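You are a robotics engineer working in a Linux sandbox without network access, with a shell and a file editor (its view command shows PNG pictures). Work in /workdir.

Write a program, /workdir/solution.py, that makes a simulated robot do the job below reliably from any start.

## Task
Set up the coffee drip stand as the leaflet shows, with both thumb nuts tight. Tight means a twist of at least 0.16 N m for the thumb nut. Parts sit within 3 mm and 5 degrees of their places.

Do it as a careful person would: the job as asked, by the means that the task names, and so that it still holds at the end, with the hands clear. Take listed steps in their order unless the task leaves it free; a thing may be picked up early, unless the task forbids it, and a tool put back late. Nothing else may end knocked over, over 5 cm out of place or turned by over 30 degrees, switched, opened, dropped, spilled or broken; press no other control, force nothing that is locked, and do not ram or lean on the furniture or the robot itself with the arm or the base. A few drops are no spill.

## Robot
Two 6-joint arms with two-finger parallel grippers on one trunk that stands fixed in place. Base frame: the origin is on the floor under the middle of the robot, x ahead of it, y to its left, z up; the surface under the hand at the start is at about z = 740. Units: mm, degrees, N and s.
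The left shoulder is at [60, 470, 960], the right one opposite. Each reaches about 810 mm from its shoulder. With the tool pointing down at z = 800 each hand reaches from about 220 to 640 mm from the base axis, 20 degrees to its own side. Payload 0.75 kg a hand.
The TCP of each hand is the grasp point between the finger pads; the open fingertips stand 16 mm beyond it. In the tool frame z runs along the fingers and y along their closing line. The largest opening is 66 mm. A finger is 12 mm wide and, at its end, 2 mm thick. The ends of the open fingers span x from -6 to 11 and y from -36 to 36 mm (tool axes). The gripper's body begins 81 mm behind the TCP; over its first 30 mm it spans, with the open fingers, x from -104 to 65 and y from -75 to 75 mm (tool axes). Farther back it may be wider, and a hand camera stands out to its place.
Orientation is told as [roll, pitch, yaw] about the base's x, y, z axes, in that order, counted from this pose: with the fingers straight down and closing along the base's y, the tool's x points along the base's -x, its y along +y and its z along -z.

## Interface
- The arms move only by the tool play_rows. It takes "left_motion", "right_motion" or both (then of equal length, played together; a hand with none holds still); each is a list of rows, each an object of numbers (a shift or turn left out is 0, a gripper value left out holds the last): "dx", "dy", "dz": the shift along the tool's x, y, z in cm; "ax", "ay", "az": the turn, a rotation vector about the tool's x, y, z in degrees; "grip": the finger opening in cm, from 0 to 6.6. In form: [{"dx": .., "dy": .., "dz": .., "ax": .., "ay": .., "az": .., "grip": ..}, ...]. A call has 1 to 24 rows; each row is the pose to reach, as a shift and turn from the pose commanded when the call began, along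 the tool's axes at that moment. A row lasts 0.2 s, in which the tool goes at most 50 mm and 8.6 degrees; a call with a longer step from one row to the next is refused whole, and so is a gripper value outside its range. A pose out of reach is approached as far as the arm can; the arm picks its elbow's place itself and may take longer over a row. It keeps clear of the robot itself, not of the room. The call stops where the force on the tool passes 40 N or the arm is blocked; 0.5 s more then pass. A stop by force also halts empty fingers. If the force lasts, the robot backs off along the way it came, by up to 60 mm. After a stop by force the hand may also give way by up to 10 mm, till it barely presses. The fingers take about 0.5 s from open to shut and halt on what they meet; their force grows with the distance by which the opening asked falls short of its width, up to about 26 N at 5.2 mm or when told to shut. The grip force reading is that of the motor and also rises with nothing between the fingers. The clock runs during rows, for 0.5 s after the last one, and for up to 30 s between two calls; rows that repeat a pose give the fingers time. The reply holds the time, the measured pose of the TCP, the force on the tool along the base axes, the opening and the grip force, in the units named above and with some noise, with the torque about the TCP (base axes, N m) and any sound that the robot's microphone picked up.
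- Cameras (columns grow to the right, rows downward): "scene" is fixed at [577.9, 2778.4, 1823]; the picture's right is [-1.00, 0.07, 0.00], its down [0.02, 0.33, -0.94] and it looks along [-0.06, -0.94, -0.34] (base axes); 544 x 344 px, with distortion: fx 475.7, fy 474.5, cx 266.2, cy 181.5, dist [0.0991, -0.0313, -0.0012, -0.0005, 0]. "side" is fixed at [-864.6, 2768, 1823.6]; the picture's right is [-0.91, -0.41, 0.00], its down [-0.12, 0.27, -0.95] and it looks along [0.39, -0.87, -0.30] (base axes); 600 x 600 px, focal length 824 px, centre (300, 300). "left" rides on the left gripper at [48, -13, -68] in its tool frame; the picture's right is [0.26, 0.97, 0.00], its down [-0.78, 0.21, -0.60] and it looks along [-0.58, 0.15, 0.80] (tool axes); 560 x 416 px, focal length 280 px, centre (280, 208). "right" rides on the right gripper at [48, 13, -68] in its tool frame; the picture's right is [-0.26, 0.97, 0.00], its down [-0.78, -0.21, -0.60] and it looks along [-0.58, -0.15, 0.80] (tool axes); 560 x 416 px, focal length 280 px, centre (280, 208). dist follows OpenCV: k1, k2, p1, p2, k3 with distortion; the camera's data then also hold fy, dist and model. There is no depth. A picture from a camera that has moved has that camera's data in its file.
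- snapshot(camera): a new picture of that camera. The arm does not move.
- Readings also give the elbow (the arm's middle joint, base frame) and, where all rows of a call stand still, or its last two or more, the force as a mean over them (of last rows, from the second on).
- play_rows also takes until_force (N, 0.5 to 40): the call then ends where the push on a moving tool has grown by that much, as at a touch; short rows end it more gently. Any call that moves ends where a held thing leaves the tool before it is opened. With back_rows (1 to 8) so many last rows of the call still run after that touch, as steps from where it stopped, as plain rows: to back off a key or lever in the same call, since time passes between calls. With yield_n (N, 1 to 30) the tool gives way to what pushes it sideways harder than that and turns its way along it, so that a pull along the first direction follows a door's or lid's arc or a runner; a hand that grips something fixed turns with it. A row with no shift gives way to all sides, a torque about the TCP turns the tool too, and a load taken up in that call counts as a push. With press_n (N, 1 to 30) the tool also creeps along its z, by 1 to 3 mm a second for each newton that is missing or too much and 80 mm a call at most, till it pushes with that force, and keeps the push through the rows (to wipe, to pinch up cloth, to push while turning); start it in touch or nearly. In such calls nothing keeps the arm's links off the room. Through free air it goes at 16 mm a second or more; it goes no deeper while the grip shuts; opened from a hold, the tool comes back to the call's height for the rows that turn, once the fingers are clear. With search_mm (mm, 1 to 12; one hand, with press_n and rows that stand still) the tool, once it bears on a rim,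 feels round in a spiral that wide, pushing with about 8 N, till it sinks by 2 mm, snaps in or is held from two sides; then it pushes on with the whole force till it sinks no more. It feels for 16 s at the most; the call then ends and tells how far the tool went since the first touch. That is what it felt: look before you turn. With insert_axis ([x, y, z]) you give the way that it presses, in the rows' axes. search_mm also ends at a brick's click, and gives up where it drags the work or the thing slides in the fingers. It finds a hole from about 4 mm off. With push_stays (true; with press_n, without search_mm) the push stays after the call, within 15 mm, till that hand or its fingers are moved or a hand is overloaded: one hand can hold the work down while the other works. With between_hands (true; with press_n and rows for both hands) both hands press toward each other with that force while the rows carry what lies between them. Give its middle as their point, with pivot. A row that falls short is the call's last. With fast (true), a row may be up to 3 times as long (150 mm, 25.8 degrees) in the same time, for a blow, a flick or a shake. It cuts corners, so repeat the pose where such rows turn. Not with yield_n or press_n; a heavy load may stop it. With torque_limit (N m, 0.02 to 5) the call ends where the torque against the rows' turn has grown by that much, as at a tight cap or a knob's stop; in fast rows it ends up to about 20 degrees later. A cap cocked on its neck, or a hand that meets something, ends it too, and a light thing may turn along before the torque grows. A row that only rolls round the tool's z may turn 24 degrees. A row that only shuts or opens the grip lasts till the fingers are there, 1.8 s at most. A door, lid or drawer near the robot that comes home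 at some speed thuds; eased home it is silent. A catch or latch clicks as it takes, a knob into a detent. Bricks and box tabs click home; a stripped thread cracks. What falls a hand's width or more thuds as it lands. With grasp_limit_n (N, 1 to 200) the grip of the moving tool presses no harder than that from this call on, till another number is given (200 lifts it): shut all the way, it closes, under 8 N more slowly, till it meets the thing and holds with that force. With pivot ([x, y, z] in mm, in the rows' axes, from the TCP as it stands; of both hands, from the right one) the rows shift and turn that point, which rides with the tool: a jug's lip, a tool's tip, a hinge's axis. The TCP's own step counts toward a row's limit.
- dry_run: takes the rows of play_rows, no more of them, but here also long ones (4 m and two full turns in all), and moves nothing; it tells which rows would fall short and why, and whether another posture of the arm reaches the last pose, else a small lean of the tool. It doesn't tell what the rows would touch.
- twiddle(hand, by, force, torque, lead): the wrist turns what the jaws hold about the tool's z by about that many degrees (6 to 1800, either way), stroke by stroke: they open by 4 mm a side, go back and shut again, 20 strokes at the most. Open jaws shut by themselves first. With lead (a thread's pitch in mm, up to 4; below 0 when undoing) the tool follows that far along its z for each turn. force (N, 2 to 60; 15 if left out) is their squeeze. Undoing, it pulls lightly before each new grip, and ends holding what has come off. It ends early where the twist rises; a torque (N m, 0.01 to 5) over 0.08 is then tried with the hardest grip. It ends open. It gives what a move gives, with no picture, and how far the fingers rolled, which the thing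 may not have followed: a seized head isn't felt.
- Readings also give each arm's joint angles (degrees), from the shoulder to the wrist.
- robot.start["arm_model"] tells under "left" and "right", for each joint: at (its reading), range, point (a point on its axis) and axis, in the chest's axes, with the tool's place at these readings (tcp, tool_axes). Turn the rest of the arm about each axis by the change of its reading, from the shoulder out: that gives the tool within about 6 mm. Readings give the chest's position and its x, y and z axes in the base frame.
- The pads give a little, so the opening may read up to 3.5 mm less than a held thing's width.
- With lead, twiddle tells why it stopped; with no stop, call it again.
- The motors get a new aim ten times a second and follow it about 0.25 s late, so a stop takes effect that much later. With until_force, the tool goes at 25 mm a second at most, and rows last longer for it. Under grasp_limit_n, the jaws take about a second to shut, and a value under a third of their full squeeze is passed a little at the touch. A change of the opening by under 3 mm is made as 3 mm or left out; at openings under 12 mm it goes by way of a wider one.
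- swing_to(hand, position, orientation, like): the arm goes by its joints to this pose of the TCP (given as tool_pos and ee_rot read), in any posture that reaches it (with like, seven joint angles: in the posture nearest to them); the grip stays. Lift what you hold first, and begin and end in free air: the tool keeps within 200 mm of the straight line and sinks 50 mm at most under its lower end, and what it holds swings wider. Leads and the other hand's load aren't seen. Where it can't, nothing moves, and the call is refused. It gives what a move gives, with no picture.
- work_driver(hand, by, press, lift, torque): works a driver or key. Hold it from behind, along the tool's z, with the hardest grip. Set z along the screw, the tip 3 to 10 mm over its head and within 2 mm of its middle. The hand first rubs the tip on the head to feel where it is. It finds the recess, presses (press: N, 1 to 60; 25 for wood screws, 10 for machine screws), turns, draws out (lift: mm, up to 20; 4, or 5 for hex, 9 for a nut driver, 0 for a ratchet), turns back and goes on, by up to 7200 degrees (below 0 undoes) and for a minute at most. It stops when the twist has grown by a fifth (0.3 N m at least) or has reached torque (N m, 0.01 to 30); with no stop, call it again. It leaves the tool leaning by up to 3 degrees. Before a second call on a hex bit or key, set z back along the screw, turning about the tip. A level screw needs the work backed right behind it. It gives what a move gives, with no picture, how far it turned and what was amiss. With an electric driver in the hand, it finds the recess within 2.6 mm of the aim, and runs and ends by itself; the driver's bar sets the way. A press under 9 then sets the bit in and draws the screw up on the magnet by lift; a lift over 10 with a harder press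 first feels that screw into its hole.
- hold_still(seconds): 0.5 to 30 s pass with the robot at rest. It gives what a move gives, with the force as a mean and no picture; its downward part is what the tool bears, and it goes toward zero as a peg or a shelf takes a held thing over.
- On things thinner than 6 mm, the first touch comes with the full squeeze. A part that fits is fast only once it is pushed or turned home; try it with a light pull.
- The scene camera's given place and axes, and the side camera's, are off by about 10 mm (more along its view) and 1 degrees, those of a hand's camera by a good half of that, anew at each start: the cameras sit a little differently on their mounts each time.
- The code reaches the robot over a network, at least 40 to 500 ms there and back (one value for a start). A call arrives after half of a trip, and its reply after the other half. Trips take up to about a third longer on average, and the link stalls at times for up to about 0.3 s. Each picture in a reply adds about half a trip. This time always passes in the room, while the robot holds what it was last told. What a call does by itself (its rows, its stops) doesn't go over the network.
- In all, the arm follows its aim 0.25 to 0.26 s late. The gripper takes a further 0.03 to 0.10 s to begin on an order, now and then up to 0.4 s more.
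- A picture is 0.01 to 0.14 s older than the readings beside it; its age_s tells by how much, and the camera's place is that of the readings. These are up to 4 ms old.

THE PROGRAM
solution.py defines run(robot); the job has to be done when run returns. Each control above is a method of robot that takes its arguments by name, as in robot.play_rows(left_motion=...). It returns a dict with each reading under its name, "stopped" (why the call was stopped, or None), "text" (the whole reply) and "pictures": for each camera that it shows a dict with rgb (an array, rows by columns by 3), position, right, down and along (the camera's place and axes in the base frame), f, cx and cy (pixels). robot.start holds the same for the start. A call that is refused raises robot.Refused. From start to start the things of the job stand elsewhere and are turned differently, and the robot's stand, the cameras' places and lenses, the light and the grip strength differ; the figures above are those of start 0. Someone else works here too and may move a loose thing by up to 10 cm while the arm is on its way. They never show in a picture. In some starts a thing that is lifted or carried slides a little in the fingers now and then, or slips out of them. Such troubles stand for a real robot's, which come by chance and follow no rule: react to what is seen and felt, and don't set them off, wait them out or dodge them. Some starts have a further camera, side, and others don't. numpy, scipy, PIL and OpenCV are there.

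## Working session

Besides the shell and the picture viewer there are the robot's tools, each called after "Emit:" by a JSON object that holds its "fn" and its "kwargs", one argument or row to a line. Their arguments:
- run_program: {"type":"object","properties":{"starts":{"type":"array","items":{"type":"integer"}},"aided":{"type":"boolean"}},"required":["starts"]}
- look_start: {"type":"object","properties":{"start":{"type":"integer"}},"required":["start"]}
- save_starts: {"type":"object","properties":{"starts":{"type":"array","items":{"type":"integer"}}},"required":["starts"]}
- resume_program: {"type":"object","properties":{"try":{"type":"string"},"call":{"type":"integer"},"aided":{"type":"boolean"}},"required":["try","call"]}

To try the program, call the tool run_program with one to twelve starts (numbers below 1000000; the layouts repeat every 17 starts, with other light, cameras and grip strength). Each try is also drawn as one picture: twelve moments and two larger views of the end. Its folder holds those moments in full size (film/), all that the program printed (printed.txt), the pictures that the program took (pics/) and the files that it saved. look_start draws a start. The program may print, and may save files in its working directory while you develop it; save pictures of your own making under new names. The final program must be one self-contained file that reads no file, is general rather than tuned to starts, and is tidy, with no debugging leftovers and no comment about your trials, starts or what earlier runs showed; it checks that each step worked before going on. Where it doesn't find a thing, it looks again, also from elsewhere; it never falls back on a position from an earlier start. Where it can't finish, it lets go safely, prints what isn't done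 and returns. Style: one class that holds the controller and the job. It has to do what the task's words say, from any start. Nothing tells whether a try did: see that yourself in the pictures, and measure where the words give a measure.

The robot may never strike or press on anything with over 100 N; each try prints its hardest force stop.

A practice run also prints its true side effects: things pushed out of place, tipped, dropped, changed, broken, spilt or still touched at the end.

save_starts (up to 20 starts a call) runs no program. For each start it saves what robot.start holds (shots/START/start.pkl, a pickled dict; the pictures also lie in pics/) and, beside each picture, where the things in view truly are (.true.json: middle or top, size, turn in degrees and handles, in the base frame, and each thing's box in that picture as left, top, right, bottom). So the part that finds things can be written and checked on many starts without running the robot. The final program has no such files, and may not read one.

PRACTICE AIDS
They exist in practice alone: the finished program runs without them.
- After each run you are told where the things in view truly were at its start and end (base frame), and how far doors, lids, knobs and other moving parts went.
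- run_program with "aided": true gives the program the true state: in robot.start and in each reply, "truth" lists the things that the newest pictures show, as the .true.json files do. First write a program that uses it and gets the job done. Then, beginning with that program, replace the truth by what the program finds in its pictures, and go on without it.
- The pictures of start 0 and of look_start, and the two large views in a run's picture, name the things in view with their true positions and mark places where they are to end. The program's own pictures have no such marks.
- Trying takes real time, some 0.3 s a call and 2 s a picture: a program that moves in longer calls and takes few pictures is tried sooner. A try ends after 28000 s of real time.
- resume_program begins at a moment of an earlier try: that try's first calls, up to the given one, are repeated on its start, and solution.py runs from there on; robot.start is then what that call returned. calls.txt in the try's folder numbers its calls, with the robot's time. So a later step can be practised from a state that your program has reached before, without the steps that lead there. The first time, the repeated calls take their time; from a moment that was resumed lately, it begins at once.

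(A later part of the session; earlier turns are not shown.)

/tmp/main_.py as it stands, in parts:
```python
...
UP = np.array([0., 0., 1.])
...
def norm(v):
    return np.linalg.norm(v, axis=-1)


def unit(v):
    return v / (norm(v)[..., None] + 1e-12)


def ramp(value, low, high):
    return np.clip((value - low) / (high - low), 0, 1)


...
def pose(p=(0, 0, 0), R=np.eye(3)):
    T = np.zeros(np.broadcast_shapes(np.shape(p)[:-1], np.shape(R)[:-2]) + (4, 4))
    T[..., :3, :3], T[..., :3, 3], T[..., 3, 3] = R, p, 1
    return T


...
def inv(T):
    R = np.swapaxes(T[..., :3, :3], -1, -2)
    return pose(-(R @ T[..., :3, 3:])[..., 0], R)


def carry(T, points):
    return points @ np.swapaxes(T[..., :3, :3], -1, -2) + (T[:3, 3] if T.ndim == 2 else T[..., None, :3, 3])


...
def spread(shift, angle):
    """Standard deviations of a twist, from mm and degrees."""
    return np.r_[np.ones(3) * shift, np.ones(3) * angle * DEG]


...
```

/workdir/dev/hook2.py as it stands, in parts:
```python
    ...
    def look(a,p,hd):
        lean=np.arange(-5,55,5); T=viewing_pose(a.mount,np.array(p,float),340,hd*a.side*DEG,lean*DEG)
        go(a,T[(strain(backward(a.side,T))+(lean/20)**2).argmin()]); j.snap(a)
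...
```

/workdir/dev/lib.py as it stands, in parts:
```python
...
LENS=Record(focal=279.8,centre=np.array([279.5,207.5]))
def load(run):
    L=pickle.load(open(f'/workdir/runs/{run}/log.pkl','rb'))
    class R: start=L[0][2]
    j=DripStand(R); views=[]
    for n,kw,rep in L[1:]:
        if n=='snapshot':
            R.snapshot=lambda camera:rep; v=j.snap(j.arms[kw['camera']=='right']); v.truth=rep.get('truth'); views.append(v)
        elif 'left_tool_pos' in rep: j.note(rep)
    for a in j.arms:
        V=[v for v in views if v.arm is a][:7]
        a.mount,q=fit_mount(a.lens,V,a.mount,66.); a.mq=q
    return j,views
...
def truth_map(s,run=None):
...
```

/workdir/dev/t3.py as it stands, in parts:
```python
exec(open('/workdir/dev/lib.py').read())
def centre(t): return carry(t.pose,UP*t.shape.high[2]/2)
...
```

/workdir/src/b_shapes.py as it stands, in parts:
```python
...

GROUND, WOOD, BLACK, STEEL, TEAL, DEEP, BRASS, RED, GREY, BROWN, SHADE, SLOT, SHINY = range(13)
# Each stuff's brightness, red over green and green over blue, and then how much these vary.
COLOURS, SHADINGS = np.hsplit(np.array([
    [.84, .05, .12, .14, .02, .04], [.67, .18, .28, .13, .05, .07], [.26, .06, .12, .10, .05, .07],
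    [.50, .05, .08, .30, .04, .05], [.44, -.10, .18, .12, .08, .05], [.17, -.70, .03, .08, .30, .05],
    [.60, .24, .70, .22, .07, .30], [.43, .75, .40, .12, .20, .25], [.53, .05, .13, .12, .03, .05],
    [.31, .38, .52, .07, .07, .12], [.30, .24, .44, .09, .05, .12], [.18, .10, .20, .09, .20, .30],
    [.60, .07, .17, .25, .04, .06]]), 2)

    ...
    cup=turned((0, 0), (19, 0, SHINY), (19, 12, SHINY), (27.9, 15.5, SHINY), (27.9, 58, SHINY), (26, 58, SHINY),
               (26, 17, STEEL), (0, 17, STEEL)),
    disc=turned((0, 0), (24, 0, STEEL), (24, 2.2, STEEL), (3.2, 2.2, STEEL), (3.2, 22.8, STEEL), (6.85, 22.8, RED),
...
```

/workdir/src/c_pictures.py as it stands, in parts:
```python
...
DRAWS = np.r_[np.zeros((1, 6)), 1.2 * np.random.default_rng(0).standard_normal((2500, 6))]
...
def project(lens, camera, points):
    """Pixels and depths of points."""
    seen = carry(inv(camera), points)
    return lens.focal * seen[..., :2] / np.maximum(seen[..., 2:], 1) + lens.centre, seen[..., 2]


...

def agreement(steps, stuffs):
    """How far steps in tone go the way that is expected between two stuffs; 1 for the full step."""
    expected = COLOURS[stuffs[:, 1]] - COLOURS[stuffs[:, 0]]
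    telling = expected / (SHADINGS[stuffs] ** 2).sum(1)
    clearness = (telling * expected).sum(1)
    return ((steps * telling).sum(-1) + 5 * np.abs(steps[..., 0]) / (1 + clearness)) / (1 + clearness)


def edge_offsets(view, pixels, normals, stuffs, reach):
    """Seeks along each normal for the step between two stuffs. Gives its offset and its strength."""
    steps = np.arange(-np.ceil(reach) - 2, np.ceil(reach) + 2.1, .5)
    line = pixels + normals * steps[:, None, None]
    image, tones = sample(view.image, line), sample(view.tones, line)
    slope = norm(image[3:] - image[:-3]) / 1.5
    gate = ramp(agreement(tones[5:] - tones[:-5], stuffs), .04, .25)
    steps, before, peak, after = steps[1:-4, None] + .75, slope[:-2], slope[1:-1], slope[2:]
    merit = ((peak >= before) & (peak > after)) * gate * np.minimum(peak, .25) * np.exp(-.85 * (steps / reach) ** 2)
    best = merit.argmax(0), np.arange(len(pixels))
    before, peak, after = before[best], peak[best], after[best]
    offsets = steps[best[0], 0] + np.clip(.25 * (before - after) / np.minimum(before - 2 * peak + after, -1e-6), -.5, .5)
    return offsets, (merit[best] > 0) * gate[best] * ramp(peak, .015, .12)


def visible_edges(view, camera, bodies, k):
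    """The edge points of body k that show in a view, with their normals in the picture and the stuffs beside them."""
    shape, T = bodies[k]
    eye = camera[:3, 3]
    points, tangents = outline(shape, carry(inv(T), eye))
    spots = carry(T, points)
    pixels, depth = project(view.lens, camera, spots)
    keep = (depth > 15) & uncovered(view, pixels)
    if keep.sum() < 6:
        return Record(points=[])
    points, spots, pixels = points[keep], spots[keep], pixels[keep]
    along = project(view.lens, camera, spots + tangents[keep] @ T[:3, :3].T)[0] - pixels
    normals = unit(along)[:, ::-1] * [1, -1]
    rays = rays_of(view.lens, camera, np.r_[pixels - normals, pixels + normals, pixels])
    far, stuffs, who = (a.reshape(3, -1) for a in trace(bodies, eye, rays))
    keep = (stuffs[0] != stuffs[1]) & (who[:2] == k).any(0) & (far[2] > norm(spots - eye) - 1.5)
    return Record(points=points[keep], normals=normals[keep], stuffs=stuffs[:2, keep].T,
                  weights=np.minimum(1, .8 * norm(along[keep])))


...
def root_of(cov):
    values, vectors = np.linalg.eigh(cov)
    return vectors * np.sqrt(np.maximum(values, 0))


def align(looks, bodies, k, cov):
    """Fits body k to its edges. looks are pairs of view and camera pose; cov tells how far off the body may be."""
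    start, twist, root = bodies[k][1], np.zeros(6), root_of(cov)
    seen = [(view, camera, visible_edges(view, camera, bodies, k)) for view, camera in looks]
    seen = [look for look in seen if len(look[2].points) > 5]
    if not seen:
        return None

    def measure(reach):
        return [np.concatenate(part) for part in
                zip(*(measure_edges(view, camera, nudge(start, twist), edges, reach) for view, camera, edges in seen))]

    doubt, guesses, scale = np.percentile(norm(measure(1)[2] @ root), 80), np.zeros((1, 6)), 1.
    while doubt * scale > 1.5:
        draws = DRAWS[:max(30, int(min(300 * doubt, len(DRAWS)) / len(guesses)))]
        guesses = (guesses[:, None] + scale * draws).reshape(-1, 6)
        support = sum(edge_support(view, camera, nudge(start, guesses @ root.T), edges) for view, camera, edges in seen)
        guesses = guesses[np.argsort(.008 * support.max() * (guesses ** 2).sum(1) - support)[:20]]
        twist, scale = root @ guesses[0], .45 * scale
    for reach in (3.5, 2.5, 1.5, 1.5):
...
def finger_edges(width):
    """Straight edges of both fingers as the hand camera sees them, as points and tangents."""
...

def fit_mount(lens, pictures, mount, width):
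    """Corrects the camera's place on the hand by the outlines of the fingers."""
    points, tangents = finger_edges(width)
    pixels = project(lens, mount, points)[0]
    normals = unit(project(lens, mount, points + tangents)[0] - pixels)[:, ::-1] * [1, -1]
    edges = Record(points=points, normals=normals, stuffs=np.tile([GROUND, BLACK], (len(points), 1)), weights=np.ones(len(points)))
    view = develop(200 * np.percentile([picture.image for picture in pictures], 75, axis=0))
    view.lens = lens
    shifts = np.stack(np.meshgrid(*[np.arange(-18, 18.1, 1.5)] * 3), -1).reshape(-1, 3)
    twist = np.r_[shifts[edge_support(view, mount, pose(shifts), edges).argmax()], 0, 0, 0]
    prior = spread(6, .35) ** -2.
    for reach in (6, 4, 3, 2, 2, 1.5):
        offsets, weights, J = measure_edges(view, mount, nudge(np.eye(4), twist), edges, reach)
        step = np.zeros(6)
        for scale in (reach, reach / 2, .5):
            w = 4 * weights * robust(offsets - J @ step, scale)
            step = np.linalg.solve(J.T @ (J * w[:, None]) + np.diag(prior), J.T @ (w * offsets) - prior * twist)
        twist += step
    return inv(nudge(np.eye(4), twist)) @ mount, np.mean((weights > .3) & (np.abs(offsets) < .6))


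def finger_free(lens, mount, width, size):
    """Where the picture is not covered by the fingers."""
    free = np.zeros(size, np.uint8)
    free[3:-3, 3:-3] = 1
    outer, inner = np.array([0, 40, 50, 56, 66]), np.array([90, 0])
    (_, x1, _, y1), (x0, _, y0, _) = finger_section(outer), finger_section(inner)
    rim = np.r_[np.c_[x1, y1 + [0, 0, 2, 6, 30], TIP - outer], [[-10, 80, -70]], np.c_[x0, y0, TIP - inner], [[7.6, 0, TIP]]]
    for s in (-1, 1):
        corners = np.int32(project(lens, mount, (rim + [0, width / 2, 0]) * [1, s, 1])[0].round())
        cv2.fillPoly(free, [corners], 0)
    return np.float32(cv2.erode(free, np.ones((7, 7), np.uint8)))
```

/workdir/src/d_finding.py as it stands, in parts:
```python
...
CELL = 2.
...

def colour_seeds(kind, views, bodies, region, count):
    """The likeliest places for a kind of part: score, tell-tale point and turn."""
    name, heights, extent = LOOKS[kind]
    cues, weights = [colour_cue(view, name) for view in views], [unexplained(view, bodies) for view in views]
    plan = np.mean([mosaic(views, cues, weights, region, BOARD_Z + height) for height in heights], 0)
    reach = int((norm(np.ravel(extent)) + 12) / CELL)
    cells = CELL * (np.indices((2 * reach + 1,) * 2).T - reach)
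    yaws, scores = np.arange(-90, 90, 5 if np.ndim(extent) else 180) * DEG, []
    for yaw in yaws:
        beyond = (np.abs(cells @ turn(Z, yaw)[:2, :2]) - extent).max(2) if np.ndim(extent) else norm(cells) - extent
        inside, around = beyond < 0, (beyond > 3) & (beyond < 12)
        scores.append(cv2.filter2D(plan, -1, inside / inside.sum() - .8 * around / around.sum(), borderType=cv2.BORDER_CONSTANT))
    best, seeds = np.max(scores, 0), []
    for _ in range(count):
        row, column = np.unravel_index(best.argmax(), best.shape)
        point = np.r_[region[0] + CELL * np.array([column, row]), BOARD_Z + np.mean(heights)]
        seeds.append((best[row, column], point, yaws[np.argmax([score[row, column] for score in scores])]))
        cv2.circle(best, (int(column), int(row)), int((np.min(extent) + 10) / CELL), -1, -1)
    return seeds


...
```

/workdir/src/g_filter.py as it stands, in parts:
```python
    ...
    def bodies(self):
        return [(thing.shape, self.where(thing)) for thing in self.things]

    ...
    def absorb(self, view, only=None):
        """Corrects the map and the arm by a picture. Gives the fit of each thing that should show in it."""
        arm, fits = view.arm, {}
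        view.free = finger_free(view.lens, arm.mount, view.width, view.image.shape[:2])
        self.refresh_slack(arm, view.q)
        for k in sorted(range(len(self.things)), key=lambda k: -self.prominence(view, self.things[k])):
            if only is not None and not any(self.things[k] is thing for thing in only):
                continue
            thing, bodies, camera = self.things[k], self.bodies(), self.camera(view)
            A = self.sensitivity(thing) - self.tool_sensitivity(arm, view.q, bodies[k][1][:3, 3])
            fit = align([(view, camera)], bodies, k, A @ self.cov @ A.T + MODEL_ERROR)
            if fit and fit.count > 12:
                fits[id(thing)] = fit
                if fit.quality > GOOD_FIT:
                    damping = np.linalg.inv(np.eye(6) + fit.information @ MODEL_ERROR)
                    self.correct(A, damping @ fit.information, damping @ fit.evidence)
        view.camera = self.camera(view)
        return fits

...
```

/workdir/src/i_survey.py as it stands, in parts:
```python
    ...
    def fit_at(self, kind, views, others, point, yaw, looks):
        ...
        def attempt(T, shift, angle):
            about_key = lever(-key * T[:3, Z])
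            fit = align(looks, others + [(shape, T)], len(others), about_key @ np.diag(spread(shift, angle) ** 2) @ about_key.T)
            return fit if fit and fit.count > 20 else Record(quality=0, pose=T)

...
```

View /workdir/v/a.png

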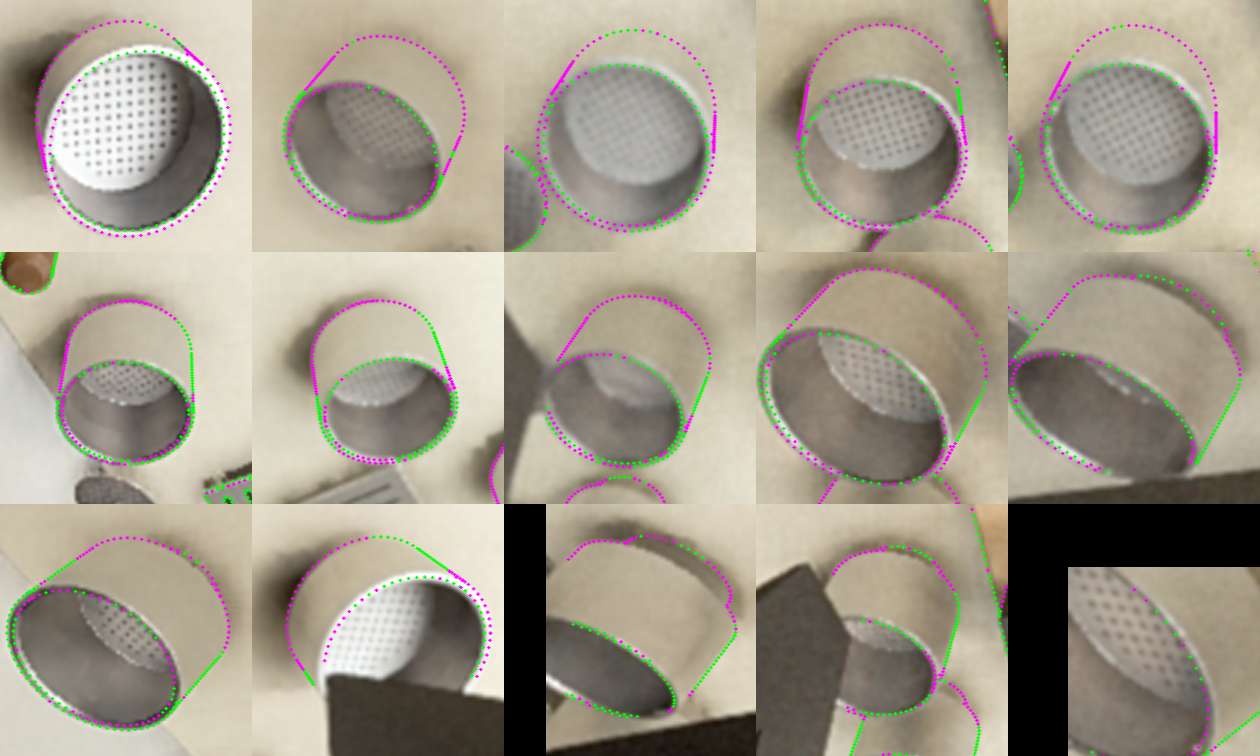

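```bash
cd /workdir; python3 - <<'E'
p='/workdir/src/b_shapes.py'; s=open(p).read()
s=s.replace("SHADE, SLOT, SHINY = range(13)","SHADE, SLOT, SHINY, BORE = range(14)")
s=s.replace("[.60, .07, .17, .25, .04, .06]]), 2)","[.72, .06, .14, .20, .03, .05], [.36, .08, .10, .11, .04, .05]]), 2)")
s=s.replace("[.50, .05, .08, .30, .04, .05]","[.56, .04, .07, .27, .04, .05]")
s=s.replace("(26, 17, STEEL), (0, 17, STEEL))","(26, 17, BORE), (0, 17, STEEL))")
open(p,'w').write(s)
p='/workdir/src/c_pictures.py'; s=open(p).read()
a=s.index("def agreement"); b=s.index("def edge_offsets")
s=s[:a]+'''def contrast(stuffs):
    """Which change of tone tells two stuffs apart, and how clearly."""
    expected = COLOURS[stuffs[:, 1]] - COLOURS[stuffs[:, 0]]
    telling = expected / (SHADINGS[stuffs] ** 2).sum(1)
    return telling, (telling * expected).sum(1)


def agreement(steps, stuffs):
    """How far steps in tone go the way that is expected between two stuffs; 1 for the full step."""
    telling, clearness = contrast(stuffs)
    return ((steps * telling).sum(-1) + 8 * np.abs(steps[..., 0]) / (1 + clearness ** 2)) / (1 + clearness)


'''+s[b:]
s=s.replace('''    return Record(points=points[keep], normals=normals[keep], stuffs=stuffs[:2, keep].T,
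                  weights=np.minimum(1, .8 * norm(along[keep])))''','''    stuffs = stuffs[:2, keep].T
    return Record(points=points[keep], normals=normals[keep], stuffs=stuffs,
                  weights=np.minimum(1, .8 * norm(along[keep])) * ramp(contrast(stuffs)[1], -.8, 3.5))''')
a=s.index("def align("); b=s.index("    def measure(reach)")
s=s[:a]+'''def align(looks, bodies, k, cov):
    """Fits body k to its edges. looks are pairs of view and camera pose; cov tells how far off the body may be."""
    seen = [(view, camera, visible_edges(view, camera, bodies, k)) for view, camera in looks]
    seen = [look for look in seen if len(look[2].points) > 5]
    return fit_edges(seen, bodies[k][1], cov) if seen else Record(pose=bodies[k][1], count=0, quality=0)


def fit_edges(seen, start, cov):
    """A random search that narrows down, then robust least squares. The quality is the share of edges found."""
    twist, root = np.zeros(6), root_of(cov)

'''+s[b:]
a=s.index("def fit_mount"); b=s.index("def finger_free")
s=s[:a]+'''def fit_mount(views, mount):
    """Corrects the camera's place on the hand by the outlines of the fingers. Gives it with the fit's quality."""
    seen = []
    for view in views:
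        points, tangents = finger_edges(view.width)
        along = project(view.lens, mount, points + tangents)[0] - project(view.lens, mount, points)[0]
        seen.append((view, mount, Record(points=points, normals=unit(along)[:, ::-1] * [1, -1], weights=np.ones(len(points)),
                                         stuffs=np.tile([GROUND, BLACK], (len(points), 1)))))
    fit = max((fit_edges(seen, pose(shift), np.diag(spread(6, .35) ** 2)) for shift in 6 * DRAWS[:5, :3]), key=lambda fit: fit.quality)
    return inv(fit.pose) @ mount, fit.quality


'''+s[b:]
open(p,'w').write(s)
p='/workdir/src/g_filter.py'; s=open(p).read()
s=s.replace("if fit and fit.count > 12:","if fit.count > 12:")
open(p,'w').write(s)
p='/workdir/src/i_survey.py'; s=open(p).read()
s=s.replace("return fit if fit and fit.count > 20 else Record(quality=0, pose=T)","return fit if fit.count > 15 else Record(quality=0, pose=T)")
open(p,'w').write(s)
p='/workdir/src/d_finding.py'; s=open(p).read()
s=s.replace('''    best, seeds = np.max(scores, 0), []
''','''    best, seeds = np.max(scores, 0), []
    if ruled_out:
        best[ruled_out(region[0] + CELL * np.indices(best.shape[::-1]).T)] = -1
''').replace("def colour_seeds(kind, views, bodies, region, count):","def colour_seeds(kind, views, bodies, region, count, ruled_out=None):")
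open(p,'w').write(s)
p='/workdir/dev/lib.py'; s=open(p).read()
s=s.replace("[:7]\n","[:NV]\n").replace("fit_mount(a.lens,V,a.mount,66.)","fit_mount(V,a.mount)").replace("def load(run):","def load(run,NV=2):")
open(p,'w').write(s)
E
cat > dev/t1.py <<'E'
exec(open('/workdir/dev/lib.py').read())
from collections import defaultdict
Q=defaultdict(list); W=defaultdict(list); ims=[]
for s in(21,22,23,28,29,31,33,17):
    j7,_=load(f'008_start{s}',7); j,V=truth_map(s); print(s,[(round(float(a.mq),2),round(float(b.mq),2),(carry(inv(a.mount),UP*10)-carry(inv(b.mount),UP*10)).round(1).tolist()) for a,b in zip(j.arms,j7.arms)])
    for v in V:
        F=j.absorb(v); B=j.bodies()
        for k,t in enumerate(j.things):
            if id(t) in F: Q[t.kind].append(F[id(t)].quality)
for k in Q: print(k,len(Q[k]),np.percentile(Q[k],[2,10,50,90]),end='; ')
E
python3 dev/t1.py
```

```text
21 [(0.8, 0.85, [0.0, -0.0, -0.0]), (0.78, 0.79, [0.0, -0.0, 0.0])]
22 [(0.82, 0.9, [0.0, 0.0, -0.0]), (0.92, 0.8, [-0.0, -0.0, -0.0])]
23 [(0.85, 0.87, [0.0, 0.0, -0.0]), (0.9, 0.79, [-0.0, -0.0, -0.0])]
28 [(0.82, 0.87, [0.0, -0.0, -0.0]), (0.86, 0.75, [-0.0, 0.0, -0.0])]
29 [(0.79, 0.83, [0.0, 0.0, -0.0]), (0.95, 0.81, [-0.0, 0.0, -0.0])]
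31 [(0.85, 0.91, [0.0, 0.0, 0.0]), (0.91, 0.81, [-0.0, -0.0, -0.0])]
33 [(0.77, 0.84, [0.0, 0.0, -0.1]), (0.91, 0.82, [-0.0, 0.0, 0.0])]
17 [(0.87, 0.9, [0.0, -0.0, -0.1]), (0.91, 0.85, [0.0, 0.0, 0.1])]
base 95 [0.35 0.59 0.78 0.87]; beaker 81 [0.32 0.46 0.7  0.86]; cup 86 [0.34 0.38 0.51 0.66]; grid 24 [0.4  0.59 0.73 0.77]; pan 52 [0.57 0.7  0.81 0.94]; bridge 43 [0.46 0.6  0.7  0.79]; disc 41 [0.48 0.62 0.69 0.78]; lid 62 [0.64 0.75 0.84 0.9 ]; post 68 [0.46 0.52 0.66 0.73]; holder 66 [0.45 0.51 0.76 0.85]; stand 23 [0.45 0.48 0.63 0.86]; brush 19 [0.54 0.69 0.77 0.83]; nut 44 [0.57 0.63 0.77 0.84]; 
```

```bash
cd /workdir && ls -la . src dev && wc -l src/*.py && cat build.sh
```

```text
.:
total 76
drwxr-xr-x  9 agent agent  4096 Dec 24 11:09 .
drwxr-xr-x 22 root  root   4096 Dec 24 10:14 ..
-rwxr-xr-x  1 agent agent   294 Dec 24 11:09 build.sh
drwxr-xr-x  2 agent agent  4096 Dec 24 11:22 dev
drwxr-xr-x  2 agent agent  4096 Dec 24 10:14 pics
drwxr-xr-x 19 agent agent  4096 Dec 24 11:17 runs
drwxr-xr-x 19 agent agent  4096 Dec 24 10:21 shots
-rw-r--r--  1 agent agent 32714 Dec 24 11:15 solution.py
drwxr-xr-x  2 agent agent  4096 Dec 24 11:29 src
drwxr-xr-x  3 agent agent  4096 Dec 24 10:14 start0
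drwxr-xr-x  2 agent agent  4096 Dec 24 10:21 v

dev:
total 100
drwxr-xr-x 2 agent agent 4096 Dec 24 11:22 .
drwxr-xr-x 9 agent agent 4096 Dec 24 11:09 ..
-rw-r--r-- 1 agent agent 4904 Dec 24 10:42 ba.py
-rw-r--r-- 1 agent agent  815 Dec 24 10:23 ex1.py
-rw-r--r-- 1 agent agent 1581 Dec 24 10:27 ex2.py
-rw-r--r-- 1 agent agent 1453 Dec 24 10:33 ex3.py
-rw-r--r-- 1 agent agent 1238 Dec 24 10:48 ex4.py
-rw-r--r-- 1 agent agent 1896 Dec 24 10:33 exlib.py
-rw-r--r-- 1 agent agent 3950 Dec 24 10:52 fing.py
-rw-r--r-- 1 agent agent   11 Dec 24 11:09 flag.py
-rw-r--r-- 1 agent agent 2262 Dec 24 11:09 hook1.py
-rw-r--r-- 1 agent agent  833 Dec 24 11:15 hook2.py
-rw-r--r-- 1 agent agent 1015 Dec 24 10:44 kfit.py
-rw-r--r-- 1 agent agent 1334 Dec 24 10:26 kin0.py
-rw-r--r-- 1 agent agent 3654 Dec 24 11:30 lib.py
-rw-r--r-- 1 agent agent  264 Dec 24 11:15 logged.py
-rw-r--r-- 1 agent agent  839 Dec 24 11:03 plot.py
-rw-r--r-- 1 agent agent 3055 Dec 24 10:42 shapes0.py
-rw-r--r-- 1 agent agent  598 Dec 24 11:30 t1.py
-rw-r--r-- 1 agent agent 1983 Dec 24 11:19 t2.py
-rw-r--r-- 1 agent agent 1429 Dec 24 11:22 t3.py
-rw-r--r-- 1 agent agent 1058 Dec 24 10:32 tools.py
-rw-r--r-- 1 agent agent 6348 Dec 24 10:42 vis0.py

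src:
total 72
drwxr-xr-x 2 agent agent  4096 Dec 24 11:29 .
drwxr-xr-x 9 agent agent  4096 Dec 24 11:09 ..
-rw-r--r-- 1 agent agent  5650 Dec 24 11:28 a_geometry.py
-rw-r--r-- 1 agent agent  8615 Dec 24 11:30 b_shapes.py
-rw-r--r-- 1 agent agent 10502 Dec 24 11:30 c_pictures.py
-rw-r--r-- 1 agent agent  4353 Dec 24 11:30 d_finding.py
-rw-r--r-- 1 agent agent  2071 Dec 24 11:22 e_consts.py
-rw-r--r-- 1 agent agent  1187 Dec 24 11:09 f_class.py
-rw-r--r-- 1 agent agent  5998 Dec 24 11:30 g_filter.py
-rw-r--r-- 1 agent agent  2921 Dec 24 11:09 h_motion.py
-rw-r--r-- 1 agent agent  2690 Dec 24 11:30 i_survey.py
  166 src/a_geometry.py
  151 src/b_shapes.py
  201 src/c_pictures.py
   77 src/d_finding.py
   41 src/e_consts.py
   22 src/f_class.py
  121 src/g_filter.py
   56 src/h_motion.py
   43 src/i_survey.py
  878 total
#!/bin/bash
# usage: build.sh [hook files...]
cd /workdir; cat src/[a-y]_*.py > solution.py
if [ $# -eq 0 ]; then cat src/z_run.py >> solution.py; else for f in "$@"; do cat $f >> solution.py; done; fi
python3 -c "import ast;ast.parse(open('/workdir/solution.py').read())" && wc -l solution.py
```

```bash
cd /workdir && cat src/a_geometry.py src/b_shapes.py
```

```text
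"""Sets up the coffee drip stand with two arms, guided by the hand cameras.

The parts' shapes are matched to the edges in the pictures. One Kalman filter keeps the poses of all
parts together with the errors of both arms. Grips are planned against that map, and every step is
checked by sight and by the arm's readings. Lengths are in mm, angles in radians.
"""
from types import SimpleNamespace as Record

import cv2
import numpy as np
from scipy.spatial.transform import Rotation

DEG = np.pi / 180
X, Y, Z = range(3)
UP = np.array([0., 0., 1.])


# ---------------------------------------------------------------- rigid motions

def norm(v):
    return np.linalg.norm(v, axis=-1)


def unit(v):
    return v / (norm(v)[..., None] + 1e-12)


def ramp(value, low, high):
    return np.clip((value - low) / (high - low), 0, 1)


def turn(axis, angle):
    """Rotation matrices about a coordinate axis."""
    R = np.zeros(np.shape(angle) + (3, 3))
    i, j = (axis + 1) % 3, (axis + 2) % 3
    R[..., axis, axis] = 1
    R[..., i, i] = R[..., j, j] = np.cos(angle)
    R[..., j, i] = np.sin(angle)
    R[..., i, j] = -np.sin(angle)
    return R


def pose(p=(0, 0, 0), R=np.eye(3)):
    T = np.zeros(np.broadcast_shapes(np.shape(p)[:-1], np.shape(R)[:-2]) + (4, 4))
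    T[..., :3, :3], T[..., :3, 3], T[..., 3, 3] = R, p, 1
    return T


def spin(angle):
    return pose(R=turn(Z, angle))


def inv(T):
    R = np.swapaxes(T[..., :3, :3], -1, -2)
    return pose(-(R @ T[..., :3, 3:])[..., 0], R)


def carry(T, points):
    return points @ np.swapaxes(T[..., :3, :3], -1, -2) + (T[:3, 3] if T.ndim == 2 else T[..., None, :3, 3])


def shifted(T, shift):
    return pose(T[..., :3, 3] + shift, T[..., :3, :3])


def nudge(T, twist):
    """Shifts a pose and turns it about its own origin, both along the outer axes."""
    return pose(T[:3, 3] + twist[..., :3], Rotation.from_rotvec(twist[..., 3:]).as_matrix() @ T[:3, :3])


def delta(A, B):
    """The twist that nudges B to A."""
    return np.r_[A[:3, 3] - B[:3, 3], Rotation.from_matrix(A[:3, :3] @ B[:3, :3].T).as_rotvec()]


def lever(offset):
    """Maps a twist to the same motion told about a point that lies offset farther."""
    A = np.eye(6)
    A[:3, 3:] = np.cross(np.eye(3), offset).T
    return A


def axes_of(T):
    return np.kron(np.eye(2), T[:3, :3])


def spread(shift, angle):
    """Standard deviations of a twist, from mm and degrees."""
    return np.r_[np.ones(3) * shift, np.ones(3) * angle * DEG]


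def tilt_of(T):
    return np.arccos(np.clip(T[..., 2, 2], -1, 1))


# ---------------------------------------------------------------- the arms

UPPER_ARM, FOREARM, HAND = np.array([59.55, 0, 300]), 300., 199.8
DOWN = np.diag([-1., 1, -1])
JOINT_LOW = np.array([-170, -100, 21, -150, 12, -165]) * DEG
JOINT_HIGH = np.array([170, 67, 170, 150, 122, 165]) * DEG


def shoulder(side):
    return np.array([60, 470 * side, 960.])


def chain(side, q):
    """Tool pose, joint axes and points on them. side is +1 for the left arm and -1 for the right."""
    q = np.moveaxis(q, -1, 0)
    R1 = turn(Z, -side * q[0])
    R2 = R1 @ turn(Y, q[1])
    R3 = R2 @ turn(Y, q[2])
    R4 = R3 @ turn(Z, -side * q[3])
    R5 = R4 @ turn(Y, q[4])
    elbow = shoulder(side) + R2 @ UPPER_ARM
    wrist = elbow + FOREARM * R3[..., Z]
    tool = pose(wrist + HAND * R5[..., Z], R5 @ turn(Z, -side * q[5]))
    axes = [-side * R1[..., Z], R1[..., Y], R1[..., Y], -side * R3[..., Z], R4[..., Y], -side * R5[..., Z]]
    points = np.broadcast_arrays(shoulder(side), shoulder(side), elbow, wrist, wrist, wrist)
    return tool, np.stack(axes, -2), np.stack(points, -2)


def forward(side, q):
    return chain(side, q)[0]


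def jacobian(side, q):
    tool, axes, points = chain(side, q)
    return np.c_[np.cross(axes, tool[:3, 3] - points), axes].T


def backward(side, T):
    """Joint angles with the elbow up. A pose out of reach gives a straight arm pointing to it."""
    x, y, z = np.moveaxis(T[..., :3, 3] - HAND * T[..., :3, Z] - shoulder(side), -1, 0)
    upper, crank = norm(UPPER_ARM), np.arctan2(UPPER_ARM[X], UPPER_ARM[Z])
    bend = np.arccos(np.clip((x * x + y * y + z * z - upper ** 2 - FOREARM ** 2) / (2 * upper * FOREARM), -1, 1))
    heading = np.arctan2(y, x)
    lean = np.arctan2(np.hypot(x, y), z) - np.arctan2(FOREARM * np.sin(bend), upper + FOREARM * np.cos(bend)) - crank
    M = turn(Y, -lean - bend - crank) @ turn(Z, -heading) @ T[..., :3, :3]
    return np.stack([-side * heading, lean, bend + crank, -side * np.arctan2(M[..., 1, 2], M[..., 0, 2]),
                     tilt_of(M), -side * np.arctan2(M[..., 2, 1], -M[..., 2, 0])], -1)


def sagging(side, q):
    """Rough torque of the arm's own weight on each joint, N m."""
    tool, axes, points = chain(side, q)
    elbow, wrist = points[..., 2, :], points[..., 3, :]
    masses = [((shoulder(side) + elbow) / 2, .8, 2), ((elbow + wrist) / 2, .8, 3), (wrist + 90 * tool[..., :3, Z], .9, 6)]
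    return sum((np.cross(at[..., None, :] - points, -.00981 * kg * UP) * axes).sum(-1) * (np.arange(6) < joints)
               for at, kg, joints in masses)


def read_tool(reply, name):
    return pose(reply[name + '_tool_pos'], Rotation.from_euler('xyz', reply[name + '_ee_rot'], True).as_matrix() @ DOWN)


def read_joints(reply, name, side):
    """The joint readings, sharpened with the finer reading of the tool's place."""
    q = np.delete(reply[name + '_joint angles'], 2) * DEG
    noise = spread(.1, .04)
    J = jacobian(side, q) / noise[:, None]
    miss = delta(read_tool(reply, name), forward(side, q)) / noise
    return q + np.linalg.solve(J.T @ J + np.eye(6) / (.05 * DEG) ** 2, J.T @ miss)


# ---------------------------------------------------------------- shapes

GROUND, WOOD, BLACK, STEEL, TEAL, DEEP, BRASS, RED, GREY, BROWN, SHADE, SLOT, SHINY, BORE = range(14)
# Each stuff's brightness, red over green and green over blue, and then how much these vary.
COLOURS, SHADINGS = np.hsplit(np.array([
    [.84, .05, .12, .14, .02, .04], [.67, .18, .28, .13, .05, .07], [.26, .06, .12, .10, .05, .07],
    [.56, .04, .07, .27, .04, .05], [.44, -.10, .18, .12, .08, .05], [.17, -.70, .03, .08, .30, .05],
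    [.60, .24, .70, .22, .07, .30], [.43, .75, .40, .12, .20, .25], [.53, .05, .13, .12, .03, .05],
    [.31, .38, .52, .07, .07, .12], [.30, .24, .44, .09, .05, .12], [.18, .10, .20, .09, .20, .30],
    [.72, .06, .14, .20, .03, .05], [.36, .08, .10, .11, .04, .05]]), 2)


def block(x, y, low, high, stuff=BLACK, at=(0, 0)):
    return [(at[0] - x, at[0] + x, at[1] - y, at[1] + y, low, high, stuff)]


def walls(x, y, thick, low, high, stuff, at=(0, 0)):
    half = thick / 2
    return [b for s in (-1, 1) for b in block(half, y, low, high, stuff, (at[0] + s * (x - half), at[1]))
            + block(x - thick, half, low, high, stuff, (at[0], at[1] + s * (y - half)))]


def make_shape(blocks=(), lathes=(), holes=()):
    """A body made of boxes and of profiles (radius, height, stuff) turned about upright axes."""
    blocks = np.array(blocks, float).reshape(-1, 7)
    cones = np.array([(x, y, *a[:2], *b) for x, y, line in lathes for a, b in zip(line, line[1:])], float).reshape(-1, 7)
    points, tangents = [], []
    for box in blocks:
        for k in range(3):
            i, j = (k + 1) % 3, (k + 2) % 3
            count = int((box[2 * k + 1] - box[2 * k]) / 3)
            for u in box[2 * i:2 * i + 2]:
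                for v in box[2 * j:2 * j + 2]:
                    edge = np.empty((count, 3))
                    edge[:, k] = np.linspace(*box[2 * k:2 * k + 2], 2 * count + 1)[1::2]
                    edge[:, i], edge[:, j] = u, v
                    points.append(edge)
                    tangents.append(np.tile(np.eye(3)[k], (count, 1)))
    for x, y, line in lathes:
        for r, z, *_ in line:
            if r > 0:
                ring = turn(Z, np.linspace(0, 2 * np.pi, int(max(16, 2.5 * r)), endpoint=False))
                points.append([x, y, z] + r * ring[..., X])
                tangents.append(ring[..., Y])
    points = np.concatenate(points)
    low, high = points.min(0), points.max(0)
    middle = (low + high) / 2
    return Record(blocks=blocks, cones=cones, holes=holes, points=points, tangents=np.concatenate(tangents),
                  low=low, high=high, middle=middle, radius=norm(points - middle).max() + 1)


def turned(*line):
    return make_shape(lathes=[(0, 0, line)])


CUP_Y, POST_Y = 52, 130
BRIDGE_HOLES = [(0, 0, 6)] + [(0, s * y, r) for s in (-1, 1) for y, r in ((CUP_Y, 20.5), (POST_Y, 3.8))]
SHAPES = dict(
    base=make_shape(block(58.7, 149.3, 0, 18.3, WOOD) + walls(49.8, 102.75, 3.75, 18.3, 23, BLACK)
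                    + walls(13, 13, 4.5, 18.3, 41, BLACK, (0, -POST_Y)) + walls(13, 13, 4.5, 18.3, 41, BLACK, (0, POST_Y))),
    pan=make_shape(block(42.5, 95.8, 0, 2) + walls(44.7, 98, 2.2, 0, 17.7, BLACK)),
    grid=make_shape(block(40.4, 93.3, 12.2, 14.2, STEEL) + block(15.2, 2.2, 14.2, 36, GREY)
                    + [b for k in range(1, 8) for x in (-19, 19) for y in (-12 * k, 12 * k)
                       for b in block(14.5, 1.8, 14.2, 14.25, SLOT, (x, y))],
                    [(0, y, [(29, 14.2), (29, 16.7, SHINY), (26, 16.7, SHINY), (26, 14.2, SHINY)]) for y in (-CUP_Y, CUP_Y)]),
    beaker=turned((0, 0), (22.4, 0, TEAL), (28.9, 75, TEAL), (26, 75, TEAL), (19.6, 4, DEEP), (0, 4, DEEP)),
    post=make_shape(block(7.7, 7.7, 0, 130), [(0, 0, [(3, 130), (3, 154, STEEL), (0, 154, STEEL)])]),
    holder=make_shape(walls(13.4, 13.4, 4.4, 0, 20, GREY)),
    bridge=make_shape(block(29.1, 147.9, 0, 12, WOOD), holes=BRIDGE_HOLES,
                      lathes=[(x, y, [(r, 0), (r, 12, SHADE if r > 10 else SLOT)]) for x, y, r in BRIDGE_HOLES]),
    nut=turned((3.3, 0), (7.5, 0, BRASS), (7.5, 6, BRASS), (13.8, 6, BRASS), (13.8, 15, BRASS), (3.3, 15, BRASS), (3.3, 0, SLOT)),
    cup=turned((0, 0), (19, 0, SHINY), (19, 12, SHINY), (27.9, 15.5, SHINY), (27.9, 58, SHINY), (26, 58, SHINY),
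               (26, 17, BORE), (0, 17, STEEL)),
    disc=turned((0, 0), (24, 0, STEEL), (24, 2.2, STEEL), (3.2, 2.2, STEEL), (3.2, 22.8, STEEL), (6.85, 22.8, RED),
                (6.85, 38, RED), (0, 38, RED)),
    lid=turned((0, 0), (24, 0, BLACK), (24, 6, BLACK), (29.1, 6, BLACK), (29.1, 7.5, BLACK), (22.5, 11.4, BLACK),
               (9, 11.4, BLACK), (9, 24, WOOD), (7, 26, WOOD), (0, 26, WOOD)),
    brush=turned((0, 0), (5, 0, BRASS), (5, 31, BRASS), (8.85, 31, BROWN), (8.85, 75, BROWN), (6, 78, BROWN), (0, 78, BROWN)),
    stand=turned((11.9, 0), (11.9, 21, GREY), (6, 21, GREY), (6, 0, GREY)))


def outline(shape, eye):
    """Points and tangents of all edges, with the silhouettes of the turned parts as seen from eye."""
    points, tangents = [shape.points], [shape.tangents]
    for x, y, r0, z0, r1, z1, _ in shape.cones:
        count = int(abs(z1 - z0) / 2)
        if count:
            radius = r0 + (r1 - r0) * (eye[Z] - z0) / (z1 - z0)
            half = np.arccos(np.clip(radius / (np.hypot(eye[X] - x, eye[Y] - y) + 1e-9), -1, 1))
            for out in turn(Z, np.arctan2(eye[Y] - y, eye[X] - x) + np.array([-half, half]))[..., X]:
                a, b = [x, y, z0] + r0 * out, [x, y, z1] + r1 * out
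                points.append(np.linspace(a, b, 2 * count + 1)[1::2])
                tangents.append(np.tile(unit(b - a), (count, 1)))
    return np.concatenate(points), np.concatenate(tangents)


def cast(shape, eye, rays):
    """How far each ray goes before it meets the shape, and the stuff that it meets."""
    ranges, stuffs = [], [shape.blocks[:, 6]]
    dx, dy, dz = rays.T[:, :, None]
    with np.errstate(all='ignore'):
        near, far = -np.inf, np.inf
        for k, d in enumerate((dx, dy, dz)):
            a, b = (shape.blocks[:, 2 * k] - eye[k]) / d, (shape.blocks[:, 2 * k + 1] - eye[k]) / d
            near, far = np.maximum(near, np.minimum(a, b)), np.minimum(far, np.maximum(a, b))
        hit = (near < far) & (near > 0)
        for x, y, r in shape.holes:
            hit &= np.hypot(eye[X] + near * dx - x, eye[Y] + near * dy - y) > r
        ranges.append(np.where(hit, near, np.inf))
        x, y, r0, z0, r1, z1, stuff = shape.cones.T
        flat, x, y = z0 == z1, eye[X] - x, eye[Y] - y
        slope = (r1 - r0) / np.where(flat, 1, z1 - z0)
        r = r0 + slope * (eye[Z] - z0)
        a, b = dx * dx + dy * dy - (slope * dz) ** 2, x * dx + y * dy - r * slope * dz
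        root = np.sqrt(b * b - a * (x * x + y * y - r * r))
        for sign in (-1, 1):
            t = np.where(flat, (z0 - eye[Z]) / dz, (sign * root - b) / a)
            z, out = eye[Z] + t * dz, np.hypot(x + t * dx, y + t * dy)
            hit = np.where(flat, (out - r0) * (out - r1) <= 0, (z - z0) * (z - z1) <= 0) & (t > 0)
            ranges.append(np.where(hit, t, np.inf))
            stuffs.append(stuff)
    ranges = np.concatenate(ranges, 1)
    return ranges.min(1), np.concatenate(stuffs)[ranges.argmin(1)].astype(int)


def trace(bodies, eye, rays):
    """Range, stuff and number of the body that each ray meets first. bodies are pairs of shape and pose."""
    far, stuff, who = np.full(len(rays), np.inf), np.full(len(rays), GROUND), np.full(len(rays), -1)
    for k, (shape, T) in enumerate(bodies):
        middle = carry(T, shape.middle) - eye
        i = np.flatnonzero(middle @ middle - (rays @ middle) ** 2 < shape.radius ** 2)
        if len(i):
            t, met = cast(shape, carry(inv(T), eye), rays[i] @ T[:3, :3])
            first = t < far[i]
            far[i[first]], stuff[i[first]], who[i[first]] = t[first], met[first], k
    return far, stuff, who


def distance(shape, points):
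    """Distance of points in the shape's own frame from it; below zero inside its boxes."""
    gap = np.full(len(points), np.inf)
    for box in shape.blocks[shape.blocks[:, 6] != SLOT]:
        out = np.maximum(box[0:6:2] - points, points - box[1:6:2])
        gap = np.minimum(gap, norm(np.maximum(out, 0)) + np.minimum(out.max(1), 0))
    for x, y, r0, z0, r1, z1, _ in shape.cones:
        r, z = np.hypot(points[:, X] - x, points[:, Y] - y) - r0, points[:, Z] - z0
        along = np.clip((r * (r1 - r0) + z * (z1 - z0)) / ((r1 - r0) ** 2 + (z1 - z0) ** 2), 0, 1)
        gap = np.minimum(gap, np.hypot(r - along * (r1 - r0), z - along * (z1 - z0)))
    return gap
```

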